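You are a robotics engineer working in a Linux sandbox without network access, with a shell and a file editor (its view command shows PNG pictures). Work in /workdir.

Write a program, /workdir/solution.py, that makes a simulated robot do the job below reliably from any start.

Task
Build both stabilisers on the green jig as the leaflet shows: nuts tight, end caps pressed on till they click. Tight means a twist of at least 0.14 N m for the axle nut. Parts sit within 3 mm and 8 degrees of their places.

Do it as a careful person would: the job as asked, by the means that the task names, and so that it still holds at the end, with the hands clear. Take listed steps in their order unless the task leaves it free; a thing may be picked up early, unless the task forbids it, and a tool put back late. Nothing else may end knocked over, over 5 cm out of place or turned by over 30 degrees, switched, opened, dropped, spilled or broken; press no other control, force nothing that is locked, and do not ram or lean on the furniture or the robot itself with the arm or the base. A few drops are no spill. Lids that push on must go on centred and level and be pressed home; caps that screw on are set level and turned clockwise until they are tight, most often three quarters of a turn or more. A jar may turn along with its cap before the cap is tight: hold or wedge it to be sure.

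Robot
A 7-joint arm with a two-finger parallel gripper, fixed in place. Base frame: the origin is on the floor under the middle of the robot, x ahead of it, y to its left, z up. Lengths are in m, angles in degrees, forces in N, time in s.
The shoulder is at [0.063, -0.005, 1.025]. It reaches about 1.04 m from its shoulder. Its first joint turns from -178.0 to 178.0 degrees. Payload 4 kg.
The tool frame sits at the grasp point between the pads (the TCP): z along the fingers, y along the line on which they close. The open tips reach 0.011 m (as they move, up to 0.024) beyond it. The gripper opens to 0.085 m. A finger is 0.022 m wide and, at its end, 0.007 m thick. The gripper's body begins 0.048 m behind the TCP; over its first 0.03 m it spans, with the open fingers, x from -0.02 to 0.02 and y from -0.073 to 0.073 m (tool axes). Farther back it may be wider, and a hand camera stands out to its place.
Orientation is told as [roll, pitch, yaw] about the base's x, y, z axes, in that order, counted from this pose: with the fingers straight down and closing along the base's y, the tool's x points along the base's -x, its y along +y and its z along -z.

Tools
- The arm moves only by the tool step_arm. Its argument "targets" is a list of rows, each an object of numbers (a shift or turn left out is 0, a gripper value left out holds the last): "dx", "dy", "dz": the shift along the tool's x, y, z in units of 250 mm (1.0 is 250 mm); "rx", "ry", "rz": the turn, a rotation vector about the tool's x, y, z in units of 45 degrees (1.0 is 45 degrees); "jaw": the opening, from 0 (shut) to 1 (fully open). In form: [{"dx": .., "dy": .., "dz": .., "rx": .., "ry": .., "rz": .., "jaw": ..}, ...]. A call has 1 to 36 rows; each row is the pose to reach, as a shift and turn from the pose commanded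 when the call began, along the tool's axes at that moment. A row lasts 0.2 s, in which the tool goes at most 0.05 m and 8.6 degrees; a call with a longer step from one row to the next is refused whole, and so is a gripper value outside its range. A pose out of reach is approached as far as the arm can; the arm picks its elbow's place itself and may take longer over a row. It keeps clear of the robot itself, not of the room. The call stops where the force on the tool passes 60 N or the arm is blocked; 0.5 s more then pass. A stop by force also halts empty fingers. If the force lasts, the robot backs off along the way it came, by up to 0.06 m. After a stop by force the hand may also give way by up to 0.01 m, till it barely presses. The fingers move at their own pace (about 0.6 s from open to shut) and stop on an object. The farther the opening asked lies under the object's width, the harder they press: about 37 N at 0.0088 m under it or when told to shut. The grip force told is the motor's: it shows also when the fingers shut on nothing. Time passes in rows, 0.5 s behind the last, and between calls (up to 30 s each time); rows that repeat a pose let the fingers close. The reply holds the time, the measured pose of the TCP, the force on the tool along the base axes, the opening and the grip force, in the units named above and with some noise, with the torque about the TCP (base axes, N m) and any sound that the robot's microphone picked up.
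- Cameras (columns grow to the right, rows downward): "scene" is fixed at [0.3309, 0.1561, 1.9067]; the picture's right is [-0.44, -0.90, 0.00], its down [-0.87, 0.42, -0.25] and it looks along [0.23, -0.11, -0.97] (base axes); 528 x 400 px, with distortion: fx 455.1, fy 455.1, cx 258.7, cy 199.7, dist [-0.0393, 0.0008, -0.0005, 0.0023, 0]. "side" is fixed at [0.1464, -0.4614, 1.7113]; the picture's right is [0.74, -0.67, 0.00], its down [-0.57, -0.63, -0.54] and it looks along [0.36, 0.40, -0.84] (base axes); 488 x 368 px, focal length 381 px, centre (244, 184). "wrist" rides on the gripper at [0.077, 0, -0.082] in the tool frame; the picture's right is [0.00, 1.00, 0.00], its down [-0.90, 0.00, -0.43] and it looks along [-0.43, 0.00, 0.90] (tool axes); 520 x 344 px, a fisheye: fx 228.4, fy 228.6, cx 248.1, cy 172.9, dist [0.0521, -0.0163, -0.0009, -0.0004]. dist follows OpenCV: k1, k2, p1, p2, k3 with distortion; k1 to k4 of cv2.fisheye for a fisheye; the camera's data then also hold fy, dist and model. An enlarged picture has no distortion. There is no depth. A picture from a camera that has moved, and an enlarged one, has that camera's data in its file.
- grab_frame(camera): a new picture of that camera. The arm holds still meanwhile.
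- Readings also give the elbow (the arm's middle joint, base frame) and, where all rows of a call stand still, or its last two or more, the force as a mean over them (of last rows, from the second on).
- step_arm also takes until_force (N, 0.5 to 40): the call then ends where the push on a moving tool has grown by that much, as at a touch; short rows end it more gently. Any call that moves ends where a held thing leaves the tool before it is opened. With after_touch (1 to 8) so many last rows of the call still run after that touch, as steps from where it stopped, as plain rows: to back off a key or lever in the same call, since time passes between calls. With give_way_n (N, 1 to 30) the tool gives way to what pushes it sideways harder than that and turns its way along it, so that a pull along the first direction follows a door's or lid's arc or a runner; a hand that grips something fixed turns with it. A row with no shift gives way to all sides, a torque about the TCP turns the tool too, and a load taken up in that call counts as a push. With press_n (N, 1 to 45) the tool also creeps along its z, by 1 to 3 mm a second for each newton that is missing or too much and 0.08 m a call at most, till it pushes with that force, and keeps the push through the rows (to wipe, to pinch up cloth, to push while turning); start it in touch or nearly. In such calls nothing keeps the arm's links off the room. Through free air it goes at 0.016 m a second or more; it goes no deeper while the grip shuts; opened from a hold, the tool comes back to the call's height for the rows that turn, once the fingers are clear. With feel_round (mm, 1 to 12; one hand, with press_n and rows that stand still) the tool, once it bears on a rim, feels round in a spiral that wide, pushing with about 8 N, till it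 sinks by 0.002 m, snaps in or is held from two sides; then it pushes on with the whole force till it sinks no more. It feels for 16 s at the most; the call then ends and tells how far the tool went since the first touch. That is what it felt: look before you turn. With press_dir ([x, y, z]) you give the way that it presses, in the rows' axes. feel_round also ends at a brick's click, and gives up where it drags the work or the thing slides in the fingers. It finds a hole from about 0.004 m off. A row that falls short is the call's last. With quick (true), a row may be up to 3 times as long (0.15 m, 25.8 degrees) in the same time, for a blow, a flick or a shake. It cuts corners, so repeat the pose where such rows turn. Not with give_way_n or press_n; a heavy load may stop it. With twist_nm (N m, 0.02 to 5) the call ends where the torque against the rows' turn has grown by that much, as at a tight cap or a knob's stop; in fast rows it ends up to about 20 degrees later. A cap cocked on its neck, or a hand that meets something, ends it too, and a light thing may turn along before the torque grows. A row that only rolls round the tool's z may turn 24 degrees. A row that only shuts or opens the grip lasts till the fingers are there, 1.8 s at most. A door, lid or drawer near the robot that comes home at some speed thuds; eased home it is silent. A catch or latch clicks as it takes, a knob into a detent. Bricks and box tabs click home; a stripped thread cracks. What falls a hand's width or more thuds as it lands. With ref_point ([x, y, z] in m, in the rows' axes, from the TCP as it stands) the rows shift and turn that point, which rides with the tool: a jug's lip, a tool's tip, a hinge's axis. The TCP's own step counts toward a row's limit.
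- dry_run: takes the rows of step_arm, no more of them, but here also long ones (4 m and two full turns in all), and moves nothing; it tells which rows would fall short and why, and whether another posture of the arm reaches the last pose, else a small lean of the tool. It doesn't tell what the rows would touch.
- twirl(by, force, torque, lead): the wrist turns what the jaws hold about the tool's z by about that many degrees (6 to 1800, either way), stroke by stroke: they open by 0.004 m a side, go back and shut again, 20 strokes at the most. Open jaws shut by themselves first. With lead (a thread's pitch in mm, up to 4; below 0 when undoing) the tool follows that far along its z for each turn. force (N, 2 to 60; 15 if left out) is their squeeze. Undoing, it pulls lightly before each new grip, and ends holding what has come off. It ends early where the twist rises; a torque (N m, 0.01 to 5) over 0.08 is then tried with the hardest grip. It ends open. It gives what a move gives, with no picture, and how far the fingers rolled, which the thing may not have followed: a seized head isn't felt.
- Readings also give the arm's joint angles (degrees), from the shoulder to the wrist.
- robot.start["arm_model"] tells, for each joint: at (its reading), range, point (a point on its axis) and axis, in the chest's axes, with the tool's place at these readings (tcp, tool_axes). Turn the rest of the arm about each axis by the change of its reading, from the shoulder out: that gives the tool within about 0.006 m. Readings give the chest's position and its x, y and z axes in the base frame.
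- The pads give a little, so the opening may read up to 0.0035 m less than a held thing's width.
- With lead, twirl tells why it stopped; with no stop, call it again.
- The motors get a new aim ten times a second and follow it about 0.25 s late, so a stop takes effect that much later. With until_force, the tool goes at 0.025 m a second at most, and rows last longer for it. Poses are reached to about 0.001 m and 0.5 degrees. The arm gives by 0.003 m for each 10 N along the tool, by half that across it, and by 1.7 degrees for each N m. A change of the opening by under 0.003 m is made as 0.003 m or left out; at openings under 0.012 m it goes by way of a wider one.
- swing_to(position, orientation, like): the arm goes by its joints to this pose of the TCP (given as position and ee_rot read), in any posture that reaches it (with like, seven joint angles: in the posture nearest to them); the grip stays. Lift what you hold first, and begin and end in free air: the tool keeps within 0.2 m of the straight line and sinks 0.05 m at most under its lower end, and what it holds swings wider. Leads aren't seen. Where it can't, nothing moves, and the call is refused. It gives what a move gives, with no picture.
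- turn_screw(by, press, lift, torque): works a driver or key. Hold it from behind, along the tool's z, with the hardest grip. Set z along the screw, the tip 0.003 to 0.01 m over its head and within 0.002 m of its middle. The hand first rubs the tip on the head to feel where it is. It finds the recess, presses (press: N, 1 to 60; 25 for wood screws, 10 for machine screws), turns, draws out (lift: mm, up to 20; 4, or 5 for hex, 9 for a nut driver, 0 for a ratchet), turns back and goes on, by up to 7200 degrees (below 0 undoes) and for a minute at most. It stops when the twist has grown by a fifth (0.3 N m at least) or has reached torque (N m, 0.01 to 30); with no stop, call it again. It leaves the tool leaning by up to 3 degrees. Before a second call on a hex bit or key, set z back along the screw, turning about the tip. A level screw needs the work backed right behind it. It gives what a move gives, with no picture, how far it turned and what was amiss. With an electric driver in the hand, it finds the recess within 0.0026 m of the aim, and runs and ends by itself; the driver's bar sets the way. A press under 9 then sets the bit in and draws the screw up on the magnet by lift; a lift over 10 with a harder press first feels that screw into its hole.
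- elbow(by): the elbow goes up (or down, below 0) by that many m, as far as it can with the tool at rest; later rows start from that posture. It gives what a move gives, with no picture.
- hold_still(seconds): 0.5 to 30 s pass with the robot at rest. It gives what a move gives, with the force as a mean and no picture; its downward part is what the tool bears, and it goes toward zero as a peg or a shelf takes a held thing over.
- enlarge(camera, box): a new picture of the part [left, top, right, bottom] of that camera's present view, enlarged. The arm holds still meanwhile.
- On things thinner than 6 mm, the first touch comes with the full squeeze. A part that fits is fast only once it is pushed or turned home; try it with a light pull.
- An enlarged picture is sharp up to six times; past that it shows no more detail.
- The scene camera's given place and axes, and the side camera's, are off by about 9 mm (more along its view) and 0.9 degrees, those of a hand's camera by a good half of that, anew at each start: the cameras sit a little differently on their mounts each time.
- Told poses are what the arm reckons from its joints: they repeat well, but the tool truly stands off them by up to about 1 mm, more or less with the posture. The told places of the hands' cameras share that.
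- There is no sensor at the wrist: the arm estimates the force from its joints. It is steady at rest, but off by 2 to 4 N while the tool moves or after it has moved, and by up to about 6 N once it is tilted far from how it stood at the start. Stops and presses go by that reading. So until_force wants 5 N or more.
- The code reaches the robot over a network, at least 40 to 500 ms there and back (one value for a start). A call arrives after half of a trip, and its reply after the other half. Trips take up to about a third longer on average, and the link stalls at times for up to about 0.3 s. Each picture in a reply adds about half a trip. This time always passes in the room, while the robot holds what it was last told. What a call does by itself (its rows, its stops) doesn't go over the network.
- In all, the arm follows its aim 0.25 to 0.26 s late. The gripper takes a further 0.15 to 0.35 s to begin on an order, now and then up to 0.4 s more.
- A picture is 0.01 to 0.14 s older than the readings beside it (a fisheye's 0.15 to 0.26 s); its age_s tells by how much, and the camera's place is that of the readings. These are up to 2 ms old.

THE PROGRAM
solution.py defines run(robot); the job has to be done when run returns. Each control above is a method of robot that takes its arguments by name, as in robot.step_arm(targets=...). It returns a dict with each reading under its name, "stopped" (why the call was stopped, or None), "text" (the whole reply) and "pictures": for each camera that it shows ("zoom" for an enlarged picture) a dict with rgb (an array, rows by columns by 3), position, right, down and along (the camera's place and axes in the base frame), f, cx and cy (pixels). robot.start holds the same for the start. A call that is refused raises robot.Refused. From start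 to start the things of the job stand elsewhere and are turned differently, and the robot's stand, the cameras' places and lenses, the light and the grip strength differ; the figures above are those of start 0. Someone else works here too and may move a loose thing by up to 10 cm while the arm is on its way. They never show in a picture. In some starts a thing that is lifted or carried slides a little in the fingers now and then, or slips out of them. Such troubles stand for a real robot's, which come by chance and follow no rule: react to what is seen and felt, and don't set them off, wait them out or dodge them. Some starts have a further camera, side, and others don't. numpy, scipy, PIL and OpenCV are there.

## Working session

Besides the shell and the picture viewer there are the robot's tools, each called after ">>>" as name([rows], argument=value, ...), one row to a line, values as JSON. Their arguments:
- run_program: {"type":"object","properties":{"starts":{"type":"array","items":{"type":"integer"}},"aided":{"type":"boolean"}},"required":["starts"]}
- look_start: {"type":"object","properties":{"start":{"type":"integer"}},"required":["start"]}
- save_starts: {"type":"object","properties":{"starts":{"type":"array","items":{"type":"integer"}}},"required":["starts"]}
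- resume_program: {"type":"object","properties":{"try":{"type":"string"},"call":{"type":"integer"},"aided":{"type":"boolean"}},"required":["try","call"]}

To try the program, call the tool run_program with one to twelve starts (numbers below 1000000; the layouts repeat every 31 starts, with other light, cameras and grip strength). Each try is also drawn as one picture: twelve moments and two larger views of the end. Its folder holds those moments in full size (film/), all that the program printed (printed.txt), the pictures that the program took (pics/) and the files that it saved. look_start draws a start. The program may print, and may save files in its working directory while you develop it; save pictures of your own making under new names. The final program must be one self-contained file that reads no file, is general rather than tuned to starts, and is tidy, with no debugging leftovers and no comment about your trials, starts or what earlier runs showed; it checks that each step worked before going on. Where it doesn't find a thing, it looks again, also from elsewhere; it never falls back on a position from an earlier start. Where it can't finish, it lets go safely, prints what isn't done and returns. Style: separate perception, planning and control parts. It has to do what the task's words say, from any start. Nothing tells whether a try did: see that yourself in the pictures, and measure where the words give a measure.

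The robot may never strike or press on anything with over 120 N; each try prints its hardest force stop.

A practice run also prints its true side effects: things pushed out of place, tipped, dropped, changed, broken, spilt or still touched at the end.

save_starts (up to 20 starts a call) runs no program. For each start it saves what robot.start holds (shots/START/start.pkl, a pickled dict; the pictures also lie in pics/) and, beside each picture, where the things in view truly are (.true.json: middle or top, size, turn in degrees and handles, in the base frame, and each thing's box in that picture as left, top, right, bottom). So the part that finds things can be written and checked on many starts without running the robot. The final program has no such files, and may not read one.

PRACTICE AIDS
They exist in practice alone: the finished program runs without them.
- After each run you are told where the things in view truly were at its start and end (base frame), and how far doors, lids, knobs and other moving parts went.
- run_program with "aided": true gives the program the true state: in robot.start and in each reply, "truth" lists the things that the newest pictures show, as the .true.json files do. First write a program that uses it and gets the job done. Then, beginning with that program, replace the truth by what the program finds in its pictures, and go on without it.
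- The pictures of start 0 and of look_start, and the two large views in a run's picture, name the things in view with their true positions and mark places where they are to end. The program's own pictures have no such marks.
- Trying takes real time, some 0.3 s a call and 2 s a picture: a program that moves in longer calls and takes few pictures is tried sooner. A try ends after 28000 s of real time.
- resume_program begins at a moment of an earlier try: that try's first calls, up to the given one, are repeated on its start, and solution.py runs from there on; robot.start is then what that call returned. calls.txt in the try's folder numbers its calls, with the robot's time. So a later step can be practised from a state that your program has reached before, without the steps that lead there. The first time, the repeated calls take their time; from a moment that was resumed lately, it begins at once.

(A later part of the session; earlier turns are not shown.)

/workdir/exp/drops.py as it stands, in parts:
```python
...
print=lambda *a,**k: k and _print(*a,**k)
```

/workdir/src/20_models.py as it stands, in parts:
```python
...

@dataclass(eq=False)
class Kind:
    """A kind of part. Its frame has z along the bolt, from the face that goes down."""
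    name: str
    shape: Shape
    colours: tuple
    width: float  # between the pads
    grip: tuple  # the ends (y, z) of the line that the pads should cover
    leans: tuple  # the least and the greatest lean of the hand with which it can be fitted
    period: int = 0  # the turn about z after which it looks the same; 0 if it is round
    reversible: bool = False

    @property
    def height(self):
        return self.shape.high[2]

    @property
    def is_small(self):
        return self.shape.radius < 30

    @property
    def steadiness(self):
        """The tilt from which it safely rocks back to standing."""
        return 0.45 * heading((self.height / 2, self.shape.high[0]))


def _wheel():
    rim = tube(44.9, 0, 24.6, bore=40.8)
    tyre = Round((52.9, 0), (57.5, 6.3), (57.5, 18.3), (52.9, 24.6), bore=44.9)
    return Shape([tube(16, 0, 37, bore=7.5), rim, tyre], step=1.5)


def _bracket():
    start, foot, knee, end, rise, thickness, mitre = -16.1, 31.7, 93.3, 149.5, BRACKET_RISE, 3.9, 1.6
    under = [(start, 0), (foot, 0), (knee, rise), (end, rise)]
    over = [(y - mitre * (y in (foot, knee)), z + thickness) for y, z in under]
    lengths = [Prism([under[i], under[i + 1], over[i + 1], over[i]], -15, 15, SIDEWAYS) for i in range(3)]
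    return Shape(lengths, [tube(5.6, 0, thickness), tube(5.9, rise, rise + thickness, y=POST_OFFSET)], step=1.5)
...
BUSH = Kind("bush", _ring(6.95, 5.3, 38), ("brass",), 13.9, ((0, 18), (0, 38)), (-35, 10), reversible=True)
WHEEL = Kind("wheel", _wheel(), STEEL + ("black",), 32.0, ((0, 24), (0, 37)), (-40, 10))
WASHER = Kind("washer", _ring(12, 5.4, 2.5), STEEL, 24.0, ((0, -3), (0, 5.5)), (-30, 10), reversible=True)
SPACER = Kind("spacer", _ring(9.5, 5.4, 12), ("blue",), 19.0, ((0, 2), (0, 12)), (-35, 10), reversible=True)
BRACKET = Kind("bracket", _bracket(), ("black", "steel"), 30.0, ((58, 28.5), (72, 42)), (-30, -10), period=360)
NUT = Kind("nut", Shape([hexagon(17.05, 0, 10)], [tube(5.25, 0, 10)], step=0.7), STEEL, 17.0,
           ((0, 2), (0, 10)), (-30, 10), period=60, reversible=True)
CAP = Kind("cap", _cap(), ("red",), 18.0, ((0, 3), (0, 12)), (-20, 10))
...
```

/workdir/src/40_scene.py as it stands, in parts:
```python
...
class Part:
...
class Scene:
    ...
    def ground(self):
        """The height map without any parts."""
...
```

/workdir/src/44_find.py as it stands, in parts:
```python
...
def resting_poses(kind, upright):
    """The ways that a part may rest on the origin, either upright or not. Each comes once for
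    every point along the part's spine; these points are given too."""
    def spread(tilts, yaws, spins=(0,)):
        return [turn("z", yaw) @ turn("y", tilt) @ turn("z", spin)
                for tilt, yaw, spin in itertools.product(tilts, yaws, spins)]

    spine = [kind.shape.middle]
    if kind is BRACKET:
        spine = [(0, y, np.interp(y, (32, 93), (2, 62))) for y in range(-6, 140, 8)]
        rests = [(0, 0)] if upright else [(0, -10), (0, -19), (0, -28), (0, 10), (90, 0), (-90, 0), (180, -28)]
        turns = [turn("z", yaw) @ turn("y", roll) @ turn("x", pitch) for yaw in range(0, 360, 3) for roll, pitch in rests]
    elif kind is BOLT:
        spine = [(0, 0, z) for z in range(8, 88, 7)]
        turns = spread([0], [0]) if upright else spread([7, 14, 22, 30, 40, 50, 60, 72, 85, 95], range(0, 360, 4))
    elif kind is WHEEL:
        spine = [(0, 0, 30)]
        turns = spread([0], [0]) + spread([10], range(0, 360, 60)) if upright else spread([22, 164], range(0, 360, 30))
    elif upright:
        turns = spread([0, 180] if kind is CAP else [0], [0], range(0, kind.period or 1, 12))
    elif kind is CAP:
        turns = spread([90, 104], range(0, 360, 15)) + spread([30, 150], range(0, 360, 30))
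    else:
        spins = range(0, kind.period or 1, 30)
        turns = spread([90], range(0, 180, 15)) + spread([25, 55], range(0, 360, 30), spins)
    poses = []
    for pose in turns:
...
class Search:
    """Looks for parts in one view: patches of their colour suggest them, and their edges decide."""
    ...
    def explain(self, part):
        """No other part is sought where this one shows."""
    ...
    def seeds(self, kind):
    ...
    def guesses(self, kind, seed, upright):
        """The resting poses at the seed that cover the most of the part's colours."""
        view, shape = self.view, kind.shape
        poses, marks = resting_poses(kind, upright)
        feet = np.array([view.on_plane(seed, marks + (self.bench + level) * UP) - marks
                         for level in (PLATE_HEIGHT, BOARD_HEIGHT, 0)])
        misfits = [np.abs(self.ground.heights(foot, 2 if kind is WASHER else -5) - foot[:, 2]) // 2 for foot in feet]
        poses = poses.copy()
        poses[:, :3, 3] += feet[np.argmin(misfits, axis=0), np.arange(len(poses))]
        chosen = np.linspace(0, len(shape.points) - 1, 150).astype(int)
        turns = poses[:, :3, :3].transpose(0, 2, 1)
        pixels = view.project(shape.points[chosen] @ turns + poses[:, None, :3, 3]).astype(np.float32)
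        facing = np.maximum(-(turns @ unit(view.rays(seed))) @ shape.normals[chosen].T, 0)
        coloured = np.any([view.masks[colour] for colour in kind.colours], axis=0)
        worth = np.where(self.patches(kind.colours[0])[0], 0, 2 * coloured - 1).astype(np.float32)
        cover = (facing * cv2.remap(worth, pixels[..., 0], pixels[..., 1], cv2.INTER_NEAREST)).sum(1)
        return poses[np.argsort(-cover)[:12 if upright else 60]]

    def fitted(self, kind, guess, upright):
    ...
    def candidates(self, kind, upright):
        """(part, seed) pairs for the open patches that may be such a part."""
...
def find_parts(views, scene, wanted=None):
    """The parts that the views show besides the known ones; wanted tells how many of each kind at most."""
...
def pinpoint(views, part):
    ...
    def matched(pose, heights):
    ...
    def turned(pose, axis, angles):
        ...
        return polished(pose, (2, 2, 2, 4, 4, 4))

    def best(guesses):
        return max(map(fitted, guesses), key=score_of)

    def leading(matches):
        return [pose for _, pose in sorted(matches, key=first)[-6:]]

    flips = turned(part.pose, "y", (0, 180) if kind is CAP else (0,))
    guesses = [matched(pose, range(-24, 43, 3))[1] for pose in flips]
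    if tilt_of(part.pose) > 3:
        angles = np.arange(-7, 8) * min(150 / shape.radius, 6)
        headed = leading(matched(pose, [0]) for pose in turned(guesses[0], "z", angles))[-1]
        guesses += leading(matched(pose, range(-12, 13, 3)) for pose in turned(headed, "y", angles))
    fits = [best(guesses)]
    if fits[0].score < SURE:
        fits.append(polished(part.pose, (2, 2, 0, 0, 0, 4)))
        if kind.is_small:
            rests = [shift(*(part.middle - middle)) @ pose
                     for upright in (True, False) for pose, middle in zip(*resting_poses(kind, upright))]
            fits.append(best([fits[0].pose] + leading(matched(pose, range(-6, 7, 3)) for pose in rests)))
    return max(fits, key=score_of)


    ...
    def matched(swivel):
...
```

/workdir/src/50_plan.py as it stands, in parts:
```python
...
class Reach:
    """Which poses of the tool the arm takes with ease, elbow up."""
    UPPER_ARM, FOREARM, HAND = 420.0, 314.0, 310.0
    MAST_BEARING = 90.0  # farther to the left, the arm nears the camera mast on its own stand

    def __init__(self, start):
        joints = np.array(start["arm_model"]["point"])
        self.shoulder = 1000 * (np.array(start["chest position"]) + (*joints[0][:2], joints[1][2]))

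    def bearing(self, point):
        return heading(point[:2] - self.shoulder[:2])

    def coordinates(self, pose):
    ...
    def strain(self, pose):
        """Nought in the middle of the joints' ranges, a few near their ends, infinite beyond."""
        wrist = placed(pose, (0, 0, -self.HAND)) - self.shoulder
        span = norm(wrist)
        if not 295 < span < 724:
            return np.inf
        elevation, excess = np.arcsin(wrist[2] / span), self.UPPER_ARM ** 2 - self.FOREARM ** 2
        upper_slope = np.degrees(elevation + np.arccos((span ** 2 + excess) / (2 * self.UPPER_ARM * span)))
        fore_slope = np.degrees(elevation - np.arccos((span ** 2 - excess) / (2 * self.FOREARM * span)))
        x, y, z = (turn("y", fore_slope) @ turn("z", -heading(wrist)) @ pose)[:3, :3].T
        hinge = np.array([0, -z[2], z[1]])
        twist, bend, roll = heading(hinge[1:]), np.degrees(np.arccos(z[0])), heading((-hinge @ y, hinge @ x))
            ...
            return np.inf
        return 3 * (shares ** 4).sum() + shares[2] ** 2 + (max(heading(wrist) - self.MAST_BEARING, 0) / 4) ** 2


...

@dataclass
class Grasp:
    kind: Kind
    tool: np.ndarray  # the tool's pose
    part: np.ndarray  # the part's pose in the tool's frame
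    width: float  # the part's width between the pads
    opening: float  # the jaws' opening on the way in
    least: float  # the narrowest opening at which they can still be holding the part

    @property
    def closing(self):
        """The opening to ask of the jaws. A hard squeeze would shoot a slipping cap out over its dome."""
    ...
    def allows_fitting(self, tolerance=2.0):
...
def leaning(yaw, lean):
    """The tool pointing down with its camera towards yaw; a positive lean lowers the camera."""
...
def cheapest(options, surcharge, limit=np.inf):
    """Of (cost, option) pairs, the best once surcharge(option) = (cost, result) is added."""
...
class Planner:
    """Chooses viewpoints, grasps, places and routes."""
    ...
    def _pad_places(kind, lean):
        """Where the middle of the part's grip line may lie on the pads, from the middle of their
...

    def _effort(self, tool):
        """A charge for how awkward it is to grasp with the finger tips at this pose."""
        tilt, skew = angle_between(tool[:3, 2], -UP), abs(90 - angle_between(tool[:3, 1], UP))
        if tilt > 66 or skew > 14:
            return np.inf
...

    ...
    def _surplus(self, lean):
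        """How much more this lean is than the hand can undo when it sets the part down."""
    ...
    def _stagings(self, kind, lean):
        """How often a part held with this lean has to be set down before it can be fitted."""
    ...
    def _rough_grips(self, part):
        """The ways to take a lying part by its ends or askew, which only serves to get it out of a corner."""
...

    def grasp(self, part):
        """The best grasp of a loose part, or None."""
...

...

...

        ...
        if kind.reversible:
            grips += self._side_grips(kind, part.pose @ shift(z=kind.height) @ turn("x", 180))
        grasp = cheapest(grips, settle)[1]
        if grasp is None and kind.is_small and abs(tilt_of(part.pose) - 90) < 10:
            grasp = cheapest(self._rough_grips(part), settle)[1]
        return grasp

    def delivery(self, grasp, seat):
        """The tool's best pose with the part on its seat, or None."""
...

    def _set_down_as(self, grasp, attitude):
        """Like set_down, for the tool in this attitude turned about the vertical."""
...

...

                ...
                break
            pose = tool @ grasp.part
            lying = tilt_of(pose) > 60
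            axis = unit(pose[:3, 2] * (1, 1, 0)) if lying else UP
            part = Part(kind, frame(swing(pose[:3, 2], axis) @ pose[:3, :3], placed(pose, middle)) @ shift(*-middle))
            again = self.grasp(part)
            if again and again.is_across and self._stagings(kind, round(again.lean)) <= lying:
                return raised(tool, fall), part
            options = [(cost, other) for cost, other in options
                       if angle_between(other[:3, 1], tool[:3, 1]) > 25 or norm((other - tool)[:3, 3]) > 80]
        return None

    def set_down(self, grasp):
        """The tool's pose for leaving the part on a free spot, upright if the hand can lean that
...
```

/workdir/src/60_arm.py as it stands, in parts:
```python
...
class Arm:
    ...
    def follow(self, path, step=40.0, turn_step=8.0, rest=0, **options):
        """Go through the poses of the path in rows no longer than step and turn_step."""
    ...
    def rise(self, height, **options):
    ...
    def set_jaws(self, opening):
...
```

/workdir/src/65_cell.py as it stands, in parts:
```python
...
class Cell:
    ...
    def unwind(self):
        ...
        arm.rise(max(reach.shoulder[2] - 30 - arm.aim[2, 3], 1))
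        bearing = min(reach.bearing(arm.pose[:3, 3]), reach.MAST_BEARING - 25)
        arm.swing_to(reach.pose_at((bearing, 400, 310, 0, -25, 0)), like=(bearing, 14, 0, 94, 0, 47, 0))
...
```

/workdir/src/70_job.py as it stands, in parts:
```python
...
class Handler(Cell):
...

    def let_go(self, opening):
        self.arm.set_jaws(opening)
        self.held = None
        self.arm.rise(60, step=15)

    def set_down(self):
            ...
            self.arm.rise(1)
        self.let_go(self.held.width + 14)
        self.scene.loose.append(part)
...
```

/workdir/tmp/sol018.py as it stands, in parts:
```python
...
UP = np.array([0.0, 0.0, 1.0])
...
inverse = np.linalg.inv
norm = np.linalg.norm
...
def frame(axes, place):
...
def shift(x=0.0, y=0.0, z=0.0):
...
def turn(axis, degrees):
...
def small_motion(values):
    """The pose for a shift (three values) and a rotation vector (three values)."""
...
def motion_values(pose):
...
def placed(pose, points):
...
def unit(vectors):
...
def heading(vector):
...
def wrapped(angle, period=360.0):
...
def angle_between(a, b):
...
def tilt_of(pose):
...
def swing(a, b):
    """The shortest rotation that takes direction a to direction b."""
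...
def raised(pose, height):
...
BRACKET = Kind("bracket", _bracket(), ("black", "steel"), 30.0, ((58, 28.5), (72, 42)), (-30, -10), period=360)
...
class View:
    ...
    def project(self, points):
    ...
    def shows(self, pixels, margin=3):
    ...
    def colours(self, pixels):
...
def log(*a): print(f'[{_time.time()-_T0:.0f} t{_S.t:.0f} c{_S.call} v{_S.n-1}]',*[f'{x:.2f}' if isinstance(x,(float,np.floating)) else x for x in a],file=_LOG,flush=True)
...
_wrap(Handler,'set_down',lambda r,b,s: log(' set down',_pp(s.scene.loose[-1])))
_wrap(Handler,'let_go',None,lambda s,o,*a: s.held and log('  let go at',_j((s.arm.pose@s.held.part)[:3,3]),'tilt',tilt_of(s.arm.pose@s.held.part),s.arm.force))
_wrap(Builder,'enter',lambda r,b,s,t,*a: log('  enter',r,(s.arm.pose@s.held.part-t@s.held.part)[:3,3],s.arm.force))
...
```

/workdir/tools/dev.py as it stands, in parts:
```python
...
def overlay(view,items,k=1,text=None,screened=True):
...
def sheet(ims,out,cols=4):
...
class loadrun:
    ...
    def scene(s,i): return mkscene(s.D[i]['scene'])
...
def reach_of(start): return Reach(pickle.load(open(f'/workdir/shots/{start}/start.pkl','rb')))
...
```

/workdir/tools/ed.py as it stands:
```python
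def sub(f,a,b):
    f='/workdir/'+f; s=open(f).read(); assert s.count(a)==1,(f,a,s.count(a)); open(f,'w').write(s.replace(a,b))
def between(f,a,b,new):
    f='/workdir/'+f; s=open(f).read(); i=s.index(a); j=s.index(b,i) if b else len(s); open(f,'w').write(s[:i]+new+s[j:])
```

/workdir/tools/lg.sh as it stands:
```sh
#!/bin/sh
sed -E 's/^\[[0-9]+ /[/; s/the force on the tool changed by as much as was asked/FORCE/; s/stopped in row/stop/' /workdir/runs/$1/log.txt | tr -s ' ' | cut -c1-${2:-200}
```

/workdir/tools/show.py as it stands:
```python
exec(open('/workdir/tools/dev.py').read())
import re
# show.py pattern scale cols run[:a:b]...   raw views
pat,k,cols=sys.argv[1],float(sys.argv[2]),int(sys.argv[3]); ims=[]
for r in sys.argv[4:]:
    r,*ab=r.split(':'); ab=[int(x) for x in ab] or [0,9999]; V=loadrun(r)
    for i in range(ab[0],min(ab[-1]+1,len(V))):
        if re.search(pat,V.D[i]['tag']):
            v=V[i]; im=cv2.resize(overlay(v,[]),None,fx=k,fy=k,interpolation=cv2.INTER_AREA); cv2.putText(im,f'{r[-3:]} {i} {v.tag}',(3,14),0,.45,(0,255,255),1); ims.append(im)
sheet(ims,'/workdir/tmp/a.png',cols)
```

```bash
cd /workdir; python - <<'E'
exec(open('/workdir/tools/dev.py').read())
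R=loadrun('022_start77')
for i in range(334,342): d=R.D[i]; print(i,d['call'],d['tag'],d['joints'])
J=np.array([d['joints'] for d in R.D]); 
for i in np.argsort(-J[:,0])[:40:3]: print(i,R.D[i]['tag'],J[i][:4])
E
tools/lg.sh 022_start77 130 | grep "DROP" | cut -d' ' -f3- | tr '\n' ';'; echo; tools/lg.sh 022_start77 130 | awk '/v362\]/,/RESULT FAIL washer/' | head -24
```

```text
334 1085 photograph [-21.4  12.3 -36.3 118.2 -44.7  31.   82.5]
335 1088 photograph [100.6  17.4  20.7 108.9  44.2  46.3 -95.4]
336 1089 photograph [100.6  17.4  20.7 108.9  44.2  46.3 -95.4]
337 1090 photograph [100.6  17.4  20.7 108.9  44.2  46.3 -95.4]
338 1093 photograph [ 98.5  10.3  14.7 118.1  49.8  28.7 -79.7]
339 1094 photograph [ 98.5  10.3  14.7 118.1  49.8  28.7 -79.7]
340 1095 photograph [ 98.5  10.3  14.7 118.1  49.8  28.7 -79.7]
341 1098 photograph [ 96.8  16.    6.8 109.8  44.   25.3 -66.3]
453 photograph [114.4  48.9  52.   42.2]
31 measure_hold [108.4  70.8  49.1  80.9]
335 photograph [100.6  17.4  20.7 108.9]
285 photograph [100.3  17.2  20.3 108.7]
165 photograph [ 99.9  17.1  19.5 109. ]
451 examine [99.7 61.  33.2 40.3]
108 photograph [ 99.5  17.3  19.1 109. ]
74 examine [98.5 60.3  7.  31.6]
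288 photograph [ 98.3  10.4  14.4 117.8]
286 photograph [ 98.3  10.4  14.4 117.8]
168 photograph [ 98.1  10.2  13.9 118.6]
110 photograph [ 97.2  10.2  13.1 118.1]
289 photograph [ 97.   16.    6.8 109.9]
343 photograph [ 96.8  16.    6.8 109.8]
v33] DROP row 7 of 8 [-71.8 -48.3 94.7];v47] DROP row 0 of 14 [ 244.7 -247.4 141.4];v57] DROP row 9 of 12 [-72.2 -48.1 161.8];v66] DROP row 8 of 12 [100.1 -49.5 157.6];v79] DROP row 17 of 19 [-75.4 -52.3 169.1];v198] DROP row 0 of 8 [ 60.3 -169. 130.9];v207] DROP row 0 of 10 [-257.7 -67.3 106.9];v224] DROP row 6 of 10 [100.7 -47.1 138.6];v233] DROP row 0 of 11 [-184.9 -233. 109.3];v248] DROP row 5 of 9 [ 87.5 -27.6 139.7];v257] DROP row 2 of 9 [-141.4 -54.8 137.4];v362] DROP row 0 of 10 [-259.4 -109.6 107.4];v395] DROP row 5 of 10 [-60.6 -93.4 119.6];v436] DROP row 0 of 15 [-175. 89.4 111.4];v443] DROP row 0 of 16 [-412.8 -157.7 110.3];v466] DROP row 0 of 19 [ 519.5 -141.6 109.9];
[t2044 c1140 v362] pinpoint washer 0.77@-287,-125 z -1.11 [-1.4 -0.2 -1. ]
[t2054 c1145 v362] picked lean 0.20 [ 0.5 0. 20. ] op 22.40 23.00 [ 71.1 54.9 -19.2 66.3 17.8 61.7 -28.7]
[t2055 c1146 v362] DROP row 0 of 10 [-259.4 -109.6 107.4]
[t2057 c1147 v362] MISHAP the washer slipped out of the fingers
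[t2060 c1151 v364] found 2 views 1 washer 0.95@-287,-125
[t2069 c1157 v366] pinpoint washer 0.77@-288,-126 z -1.27 [-1.3 -0.4 -1.3]
[t2080 c1162 v366] picked lean 0.40 [ 0.9 0. 20.9] op 22.40 23.10 [ 73.2 54.4 -14.7 66.3 13.5 61.4 -38.4]
[t2090 c1165 v367] held washer 0.81 [-2.5 -0.6 0.5 1.1 -0.1 -0. ]
[t2098 c1167 v367] let go at [179.9 39.5 -18.3] tilt 0.21 [-0.7 0.9 2.4]
[t2101 c1169 v367] set down washer 1.00@180,40
[t2101 c1169 v367] RESULT ok washer left 68.60
[t2111 c1175 v369] pinpoint washer 0.62@152,-54 z -19.72 [-0. -1.2 2.3]
[t2111 c1175 v369] MISHAP the fingers have no room round the washer
[t2117 c1179 v371] found 2 views 1 washer 0.92@151,-53
[t2127 c1185 v373] pinpoint washer 0.65@152,-55 z -20.79 [-0.8 -1.4 1.3]
[t2127 c1185 v373] MISHAP the fingers have no room round the washer
[t2134 c1189 v375] found 2 views 1 washer 0.92@151,-54
[t2144 c1195 v377] pinpoint washer 0.65@152,-55 z -20.64 [-0.5 -1.1 1.4]
[t2144 c1195 v377] MISHAP the fingers have no room round the washer
[t2151 c1199 v379] found 2 views 1 washer 0.93@151,-53
[t2162 c1205 v381] pinpoint washer 0.65@152,-55 z -20.80 [-0.8 -1.2 1.3]
[t2162 c1205 v381] MISHAP the fingers have no room round the washer
[t2168 c1209 v383] found 2 views 1 washer 0.93@152,-53
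[t2179 c1215 v385] pinpoint washer 0.64@152,-55 z -20.22 [-0.9 -1.1 1.8]
```

View /workdir/runs/022_start77/film.png

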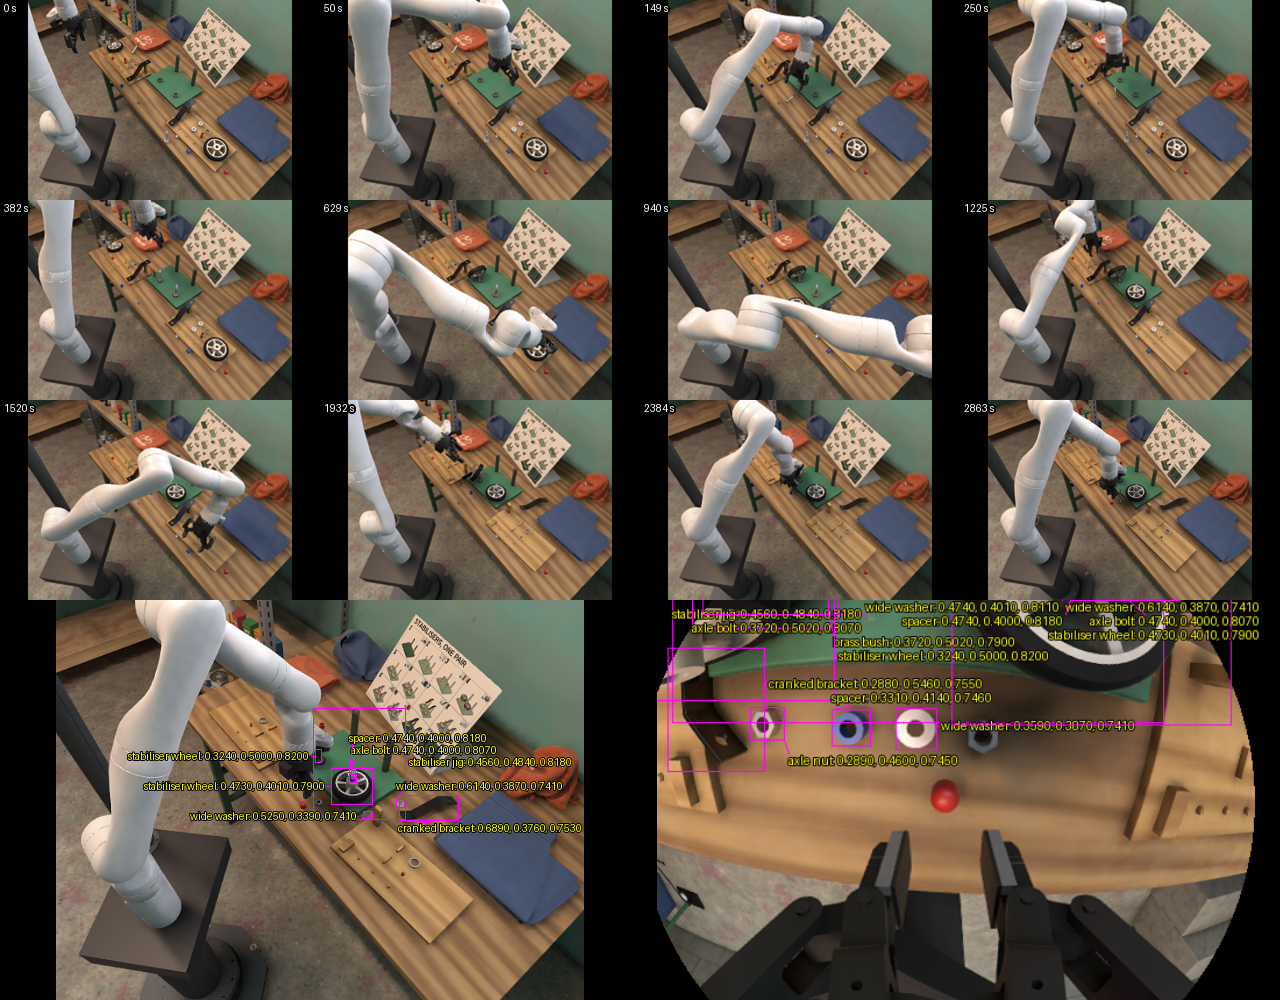

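```bash
cd /workdir && python - <<'E'
import glob,re
for f in sorted(glob.glob('runs/01[2-8]_*/log.txt')):
    L=[re.sub(r' +',' ',l.strip()) for l in open(f)]
    for i,l in enumerate(L):
        if 'held thing left' in l:
            T=lambda l:int(re.search(r' t(\d+)',l)[1])
            b=[x for x in L[:i] if 'pinpoint' in x][-1:]; p=[x for x in L[:i] if 'picked' in x]; a=[x for x in L[i:] if 'pinpoint' in x][:1]
            g=lambda x:' '.join(x[0].split('pinpoint')[1].split()[:2]) if x else '-'
            print(f[5:16],'pick#',len(p),'t',T(l),'dt',T(l)-T(p[-1]) if p else '', re.search(r'row \d+',l)[0],g(b),'->',g(a))
E
python tools/show.py photograph 0.6 4 022_start77:258:260 >/dev/null; cp tmp/a.png tmp/b.png; python tools/ev.py 'pinpoint washer' 0.6 4 022_start77:368:370 > /dev/null; cp tmp/a.png tmp/c.png; python tools/show.py photograph 0.6 4 022_start77:80:83 >/dev/null; python - <<'E'
import cv2,numpy as np
I=[cv2.imread(f'/workdir/tmp/{n}.png') for n in 'bca']; print([i.shape for i in I]); cv2.imwrite('/workdir/tmp/a.png',np.hstack([i[:312,:624] for i in I]))
E
```

```text
012_start40 pick# 4 t 297 dt 45 row 4 wheel 0.74@-470,-103 -> wheel 0.74@-470,-103
012_start40 pick# 16 t 813 dt 1 row 4 nut 0.87@384,-229 -> nut 0.89@385,-229
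012_start44 pick# 12 t 570 dt 38 row 4 bracket 0.75@200,-112 -> bracket 0.75@200,-112
012_start46 pick# 5 t 526 dt 10 row 1 bolt 0.47/t95@-9,-144 -> bolt 0.53/t95@-15,-141
013_start44 pick# 0 t 772 dt  row 4 - -> -
017_start45 pick# 1 t 123 dt 5 row 16 bolt 0.66@-328,-254 -> bolt 0.71@338,-160
017_start45 pick# 9 t 457 dt 6 row 15 spacer 0.81/t90@-255,-39 -> spacer 0.90@21,-163
017_start49 pick# 5 t 277 dt 2 row 8 wheel 0.78/t12@-503,-146 -> wheel 0.74@-411,-101
018_start33 pick# 11 t 681 dt 1 row 4 bracket 0.76@-200,-112 -> bracket 0.78@-205,-102
018_start35 pick# 16 t 918 dt 2 row 9 nut 0.87@367,-233 -> nut 0.76/t89@251,-149
018_start39 pick# 5 t 366 dt 65 row 4 wheel 0.78/t9@519,-136 -> wheel 0.79/t9@525,-135
018_start40 pick# 11 t 612 dt 2 row 4 bracket 0.76@-199,-112 -> bracket 0.78@-198,-111
018_start47 pick# 17 t 1256 dt 1 row 4 cap 0.85@-142,-159 -> cap 0.81/t152@-116,-184
018_start48 pick# 10 t 619 dt 42 row 4 bracket 0.78@-199,-112 -> bracket 0.78@-199,-108
018_start50 pick# 5 t 461 dt 168 row 4 wheel 0.76@437,-108 -> wheel 0.78@437,-106
018_start77 pick# 10 t 537 dt 1 row 4 wheel 0.79@431,-111 -> wheel 0.81@431,-109
018_start77 pick# 24 t 1468 dt 2 row 4 cap 0.80@-429,-169 -> cap 0.72/t178@-441,-187
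[(312, 936, 3), (312, 624, 3), (312, 936, 3)]
```

View /workdir/tmp/a.png

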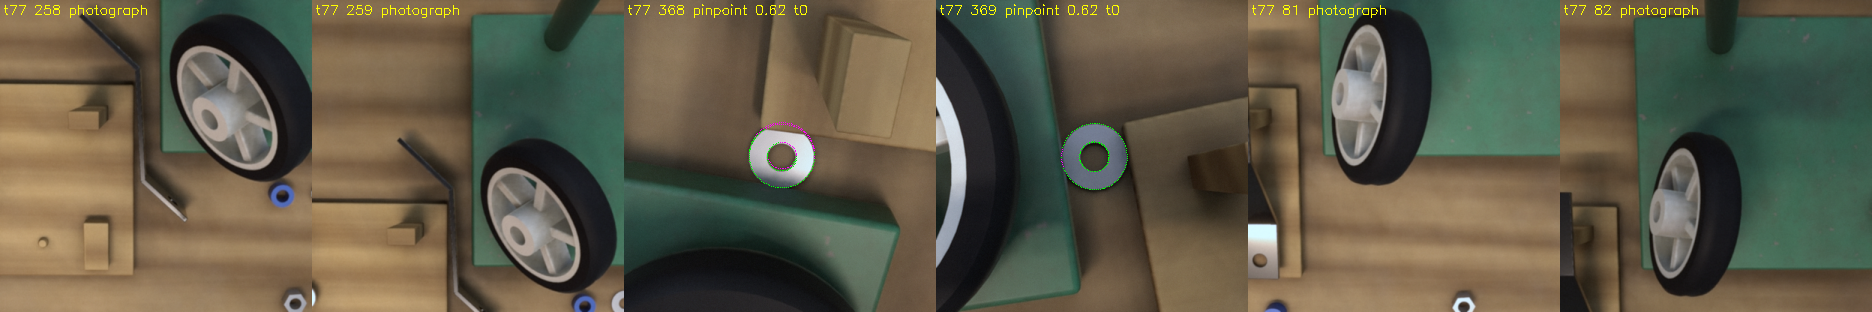

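```bash
cd /workdir && cat > tmp/e.py <<'E'
exec(open('/workdir/tools/ed.py').read())
sub('src/50_plan.py','''        return 3 * (shares ** 4).sum() + shares[2] ** 2 + (max(heading(wrist) - self.MAST_BEARING, 0) / 4) ** 2
''','''        trespass = max(heading(wrist) - np.interp(upper_slope, (45, 70), self.MAST_BEARINGS), 0)
        return 3 * (shares ** 4).sum() + shares[2] ** 2 + (trespass / 4) ** 2
''')
sub('src/50_plan.py','''    MAST_BEARING = 90.0  # farther to the left, the arm nears the camera mast on its own stand
''','''    # Farther to the left, a low elbow nears the mast on the robot's stand, and a high one the mast's head.
    MAST_BEARINGS = (90.0, 62.0)
''')
sub('src/65_cell.py','reach.MAST_BEARING - 25','*reach.MAST_BEARINGS')
E
python tmp/e.py; cat > tmp/br.py <<'E'
exec(open('/workdir/tools/dev.py').read())
R=loadrun('022_start77'); T=np.array([288,546,755.]); ims=[]
for i in range(258,320):
    v=R[i]
    if not v.shows(v.project(T),110): continue
    sc=R.scene(i); S=Search(v,sc.ground(),sc.bench)
    for p in sc.loose+sc.fitted: S.explain(p)
    t=time.time(); c=sorted([p for p,_ in S.candidates(BRACKET,False)],key=score_of)[::-1]
    print(i,len(S.seeds(BRACKET)),[(round(float(p.score),2),int(tilt_of(p.pose)),int(norm(p.middle-T))) for p in c[:4]],round(time.time()-t,1))
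    im=overlay(v,[(BRACKET.shape,c[0].pose)] if c else [],1,str(i))
    for s in S.seeds(BRACKET): cv2.circle(im,tuple(map(int,s)),3,(0,0,255),-1)
    ims.append(im)
sheet(ims[:4],'/workdir/tmp/a.png',4)
E
python tmp/br.py
```

```text
258 6 [(0.1, 152, 128), (0.09, 151, 127), (0.08, 158, 128)] 3.2
259 5 [(0.07, 11, 127), (0.07, 11, 128), (0.06, 11, 130), (0.05, 156, 129)] 3.0
287 6 [] 3.7
```

View /workdir/tmp/a.png

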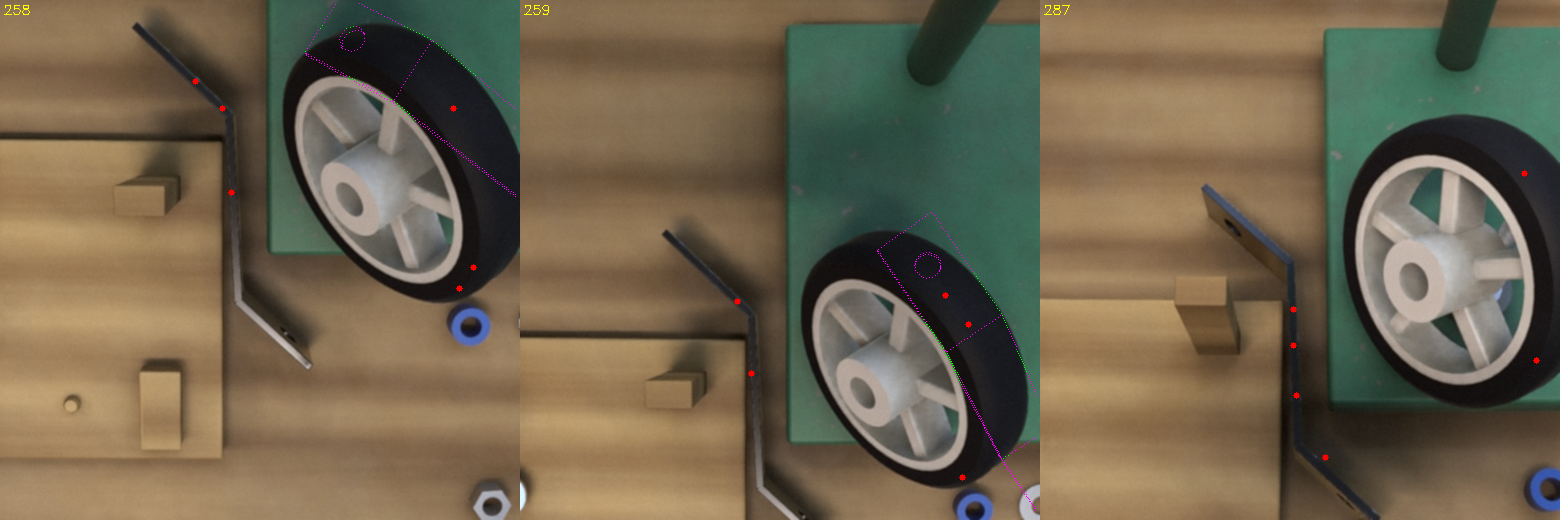

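```bash
cd /workdir && cp -r src tmp/src_before_tumble && cat > tmp/e.py <<'E'
exec(open('/workdir/tools/ed.py').read())
M='src/20_models.py'
sub(M,'''@dataclass(eq=False)
class Kind:''','''@dataclass
class Slab:
    """What it takes to handle a large, flat part that has toppled."""
    middle: tuple  # between its two faces
    normal: tuple
    thickness: float
    ups: list  # its directions that can point up when it lies at rest, the right one first


@dataclass(eq=False)
class Kind:''')
sub(M,'''    reversible: bool = False

''','''    reversible: bool = False
    slab: Slab = None

''')
sub(M,'''        return 0.45 * heading((self.height / 2, self.shape.high[0]))
''','''        return 0.45 * heading((self.height / 2, self.shape.high[0]))

    def flipped(self, pose):
        """The pose of the part turned end for end where it lies."""
        pivot = shift(*(self.slab or self.shape).middle)
        return pose @ pivot @ turn("x", 180) @ inverse(pivot)

    def settled(self, pose, ground):
        """The pose that the part falls into when it is let go over level ground of this height."""
        up, middle = pose[2, :3], self.shape.middle
        up = max(self.slab.ups if self.slab else [UP, unit(up * (1, 1, 0))], key=up.dot)
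        pose = frame(swing(pose[:3, :3] @ up, UP) @ pose[:3, :3], placed(pose, middle)) @ shift(*-middle)
        return raised(pose, ground - placed(pose, self.shape.hull)[:, 2].min())
''')
sub(M,'''32.0, ((0, 24), (0, 37)), (-40, 10))''','''32.0, ((0, 24), (0, 37)), (-40, 10),
             slab=Slab((0, 0, 12.3), (0, 0, 1), 24.6, [UP]))''')
sub(M,'''(-30, -10), period=360)''','''(-30, -10), period=360,
               slab=Slab((0, 61.7, 32.1), (0, -0.7, 0.714), 3.9,
                         [(0, -0.456, 0.89), (1, 0, 0), (-1, 0, 0), (0, 0.488, -0.873)]))''')
F='src/44_find.py'
sub(F,'''        turns = spread([0], [0]) + spread([10], range(0, 360, 60)) if upright else spread([22, 164], range(0, 360, 30))
''','''        turns = (spread([0], [0]) + spread([10], range(0, 360, 60)) if upright else
                 spread([22, 38, 55, 72, 90, 108, 164], range(0, 360, 10)))
''')
sub(F,'''        """The resting poses at the seed that cover the most of the part's colours."""''','''        """For each way of resting, the poses at the seed that cover the most of the part's colours."""''')
sub(F,'''        return poses[np.argsort(-cover)[:12 if upright else 60]]
''','''        poses = poses[np.argsort(-cover)]
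        rests = np.unique(poses[:, 2, :3].round(2), axis=0, return_inverse=True)[1].ravel()
        return np.vstack([poses[rests == rest][:10] for rest in np.unique(rests)])
''')
sub(F,'''    flips = turned(part.pose, "y", (0, 180) if kind is CAP else (0,))
    guesses = [matched(pose, range(-24, 43, 3))[1] for pose in flips]
    if tilt_of(part.pose) > 3:
        angles = np.arange(-7, 8) * min(150 / shape.radius, 6)
        headed = leading(matched(pose, [0]) for pose in turned(guesses[0], "z", angles))[-1]
        guesses += leading(matched(pose, range(-12, 13, 3)) for pose in turned(headed, "y", angles))
    fits = [best(guesses)]
''','''    flips = [part.pose] + [kind.flipped(part.pose)] * (kind in (CAP, BRACKET))
    guesses = [matched(pose, range(-24, 43, 3))[1] for pose in flips]
    if tilt_of(part.pose) > 3:
        angles = np.arange(-7, 8) * min(150 / shape.radius, 6)
        headed = leading(matched(pose, [0]) for pose in turned(guesses[0], "z", angles))[-1]
        guesses += leading(matched(pose, range(-12, 13, 3)) for pose in turned(headed, "y", angles))
    fits = [best(guesses)]
''')
P='src/50_plan.py'
sub(P,'''        if kind is BRACKET:
            yaws = [90]
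        elif kind is NUT and upright:
            yaws = range(30, 360, 60)
        else:
            yaws = heading(pose[2, :2]) + np.arange(0, 360, 15 if upright else 10)
        for lean in range(-45, kind.leans[1] + 1, 5) if kind in (WHEEL, BRACKET) else range(-180, 180, 5):
            detour = 60 * self._stagings(kind, lean) + min(abs(self._surplus(lean)), 20) + abs(lean) / 4
            places = self._pad_places(kind, lean)
            for yaw in yaws:
''','''        for lean in range(-45, kind.leans[1] + 1, 5) if kind is WHEEL else range(-180, 180, 5):
            detour = 60 * self._stagings(kind, lean) + min(abs(self._surplus(lean)), 20) + abs(lean) / 4
            places = self._pad_places(kind, lean)
            if kind is BRACKET:  # the hand has to come about square to its length
                yaws = [90 * side for side in (1, -1) if -45 <= wrapped(side * lean, 180) <= -10]
            elif kind is NUT and upright:
                yaws = range(30, 360, 60)
            else:
                yaws = heading(pose[2, :2]) + np.arange(0, 360, 15 if upright else 10)
            for yaw in yaws:
''')
sub(P,'''    def grasp(self, part):''','''    def _face_grips(self, part):
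        """The ways to take a flat part that stands on edge by its faces."""
        slab, radius = part.kind.slab, part.kind.shape.high[0]
        normal = part.pose[:3, :3] @ slab.normal
        places = [(abs(across) / 2 + 12 - bite, (across, bite - radius)) for across in (0, -12, 12) for bite in range(6, 13)]
        for side, lean in itertools.product((1, -1), range(-30, 31, 5)):
            level = leaning(heading(side * normal) + 90, 0)
            axes = swing(level[:3, 1], side * normal) @ level[:3, :3]
            attitude = frame(axes, placed(part.pose, slab.middle)) @ turn("y", lean)
            yield self._effort(attitude, 45), (part.pose, attitude, (slab.thickness,) * 2, places)

    def grasp(self, part):''')
sub(P,'''    def _effort(self, tool):''','''    def _effort(self, tool, greatest_skew=14):''')
sub(P,'skew > 14:','skew > greatest_skew:')
sub(P,'''part.pose @ shift(z=kind.height) @ turn("x", 180))''','''kind.flipped(part.pose))''')
sub(P,'''            grasp = cheapest(self._rough_grips(part), settle)[1]
''','''            grasp = cheapest(self._rough_grips(part), settle)[1]
        if grasp is None and kind.slab:
            grasp = cheapest(self._face_grips(part), settle)[1]
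''')
sub(P,'''            pose = tool @ grasp.part
            lying = tilt_of(pose) > 60
            axis = unit(pose[:3, 2] * (1, 1, 0)) if lying else UP
            part = Part(kind, frame(swing(pose[:3, 2], axis) @ pose[:3, :3], placed(pose, middle)) @ shift(*-middle))
            again = self.grasp(part)
            if again and again.is_across and self._stagings(kind, round(again.lean)) <= lying:
                return raised(tool, fall), part
''','''            pose = tool @ grasp.part
            part = Part(kind, kind.settled(pose, placed(pose, kind.shape.hull)[:, 2].min()))
            if self._is_handy(part):
                return raised(tool, fall), part
''')
sub(P,'''    def _set_down_as(self, grasp, attitude):''','''    def _is_handy(self, part):
        """Whether the part can be taken for fitting or, if it lies on its side, for standing it up."""
        grasp = self.grasp(part)
        if grasp is None or tilt_of(part.pose) < 60:
            return grasp and grasp.allows_fitting()
        return part.kind.slab or grasp.is_across and self._stagings(part.kind, round(grasp.lean)) <= 1

    def _set_down_as(self, grasp, attitude):''')
between(P,'''    def set_down(self, grasp):''',None,'''    def _attitudes(self, grasp):
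        """The tool's attitudes for leaving a part upright, if the hand can lean that far, or else on its side."""
        steadiness, surplus = grasp.kind.steadiness, self._surplus(grasp.lean)
        if grasp.is_across and abs(surplus) <= steadiness:
            for tip in (surplus, np.clip(grasp.lean, -steadiness, steadiness)):
                yield inverse(grasp.part) @ turn("y", tip)
        yield min((leaning(0, lean) for lean in np.arange(*self.LEANS, 3)),
                  key=lambda tool: abs(tilt_of(tool @ grasp.part) - 90) + 20 * tool[2, 2])

    @staticmethod
    def _slab_attitudes(grasp):
        """The tool's attitudes that tip a flat part so far that it falls into one of its rests."""
        for up in grasp.kind.slab.ups:
            whole = motion_values(frame(swing((grasp.tool @ grasp.part)[:3, :3] @ up, UP), 0))
            tools = [small_motion(unit(whole) * (norm(whole) - short)) @ grasp.tool for short in range(37)]
            yield from [tool for tool in tools if angle_between(tool[:3, 2], -UP) < 58][:1]

    def set_down(self, grasp):
        """The tool's pose for leaving the part on a free spot, as near to upright as can be, and
        the part as it will then lie; or None."""
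        attitudes = self._slab_attitudes(grasp) if grasp.kind.slab else self._attitudes(grasp)
        return next(filter(None, (self._set_down_as(grasp, attitude) for attitude in attitudes)), None)

''')
J='src/70_job.py'
sub(J,'''    def let_go(self, opening):
        self.arm.set_jaws(opening)
        self.held = None
        self.arm.rise(60, step=15)
''','''    def let_go(self, opening, retreat=0):
        """Open the jaws, draw the fingers back by retreat and lift them clear."""
        self.arm.set_jaws(opening)
        self.held = None
        clear = self.arm.aim @ shift(z=-retreat)
        self.arm.follow([clear, raised(clear, 60)], step=15)
''')
sub(J,'self.let_go(self.held.width + 14)','self.let_go(self.held.width + 14, retreat=25)')
sub('exp/devhead.py',"lambda s,o,*a: s.held","lambda s,o,*a,**k: s.held")
E
python tmp/e.py; ./build.sh; python tmp/br.py; cat > tmp/wh.py <<'E'
exec(open('/workdir/tools/dev.py').read())
R=loadrun('022_start77')
for a,b in((81,82),(258,259)):
    sc=R.scene(a); sc.fitted=[p for p in sc.fitted if norm(p.middle-sc.jig[:3,3])<390]; sc.loose=[p for p in sc.loose if p.kind is not WHEEL]; t=time.time()
    F=find_parts([R[a],R[b]],sc,{WHEEL:1,BRACKET:1}); print([(p.kind.name,round(float(p.score),2),int(tilt_of(p.pose)),p.middle) for p in F],time.time()-t)
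    sc.loose+=F; P=Planner(reach_of(15),sc)
    for p in F:
        for k in range(3):
            t=time.time(); g=P.grasp(p)
            if not g: print('  none'); break
            print('  grasp',g.kind.name,round(g.lean),g.is_across,g.opening,g.part[:3,3],'tilt',angle_between(g.tool[:3,2],-UP),round(time.time()-t,1))
            if g.allows_fitting(): break
            sc.loose.remove(p); r=P.set_down(g)
            if not r: print('  no set down'); break
            p=r[1]; sc.loose.append(p); print('  set',placed(inverse(sc.jig),p.middle),p.pose[2,:3],'tool tilt',angle_between(r[0][:3,2],-UP),'low',placed(r[0]@g.part,p.kind.shape.hull)[:,2].min()-sc.bench,round(time.time()-t,1))
E
python tmp/wh.py
```

```text
258 6 [(0.24, 80, 6), (0.21, 91, 66), (0.17, 84, 9), (0.15, 90, 110)] 4.5
259 5 [(0.3, 92, 3), (0.12, 86, 106), (0.11, 96, 116), (0.11, 5, 127)] 3.2
287 6 [(0.15, 86, 120), (0.15, 87, 120), (0.12, 92, 155), (0.11, 87, 119)] 4.6
[('wheel', 0.36, 67, array([351.17, 518.18, 815.82]))] 17.783398151397705
  grasp wheel -40 True 48.0 [-25.61   0.    42.63] tilt 27.93820873648495 0.2
[('wheel', 0.36, 57, array([346.74, 509.97, 818.68]))] 39.48997402191162
  grasp wheel 0 True 48.0 [-0.   -0.   47.51] tilt 57.34237903955137 0.2
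```

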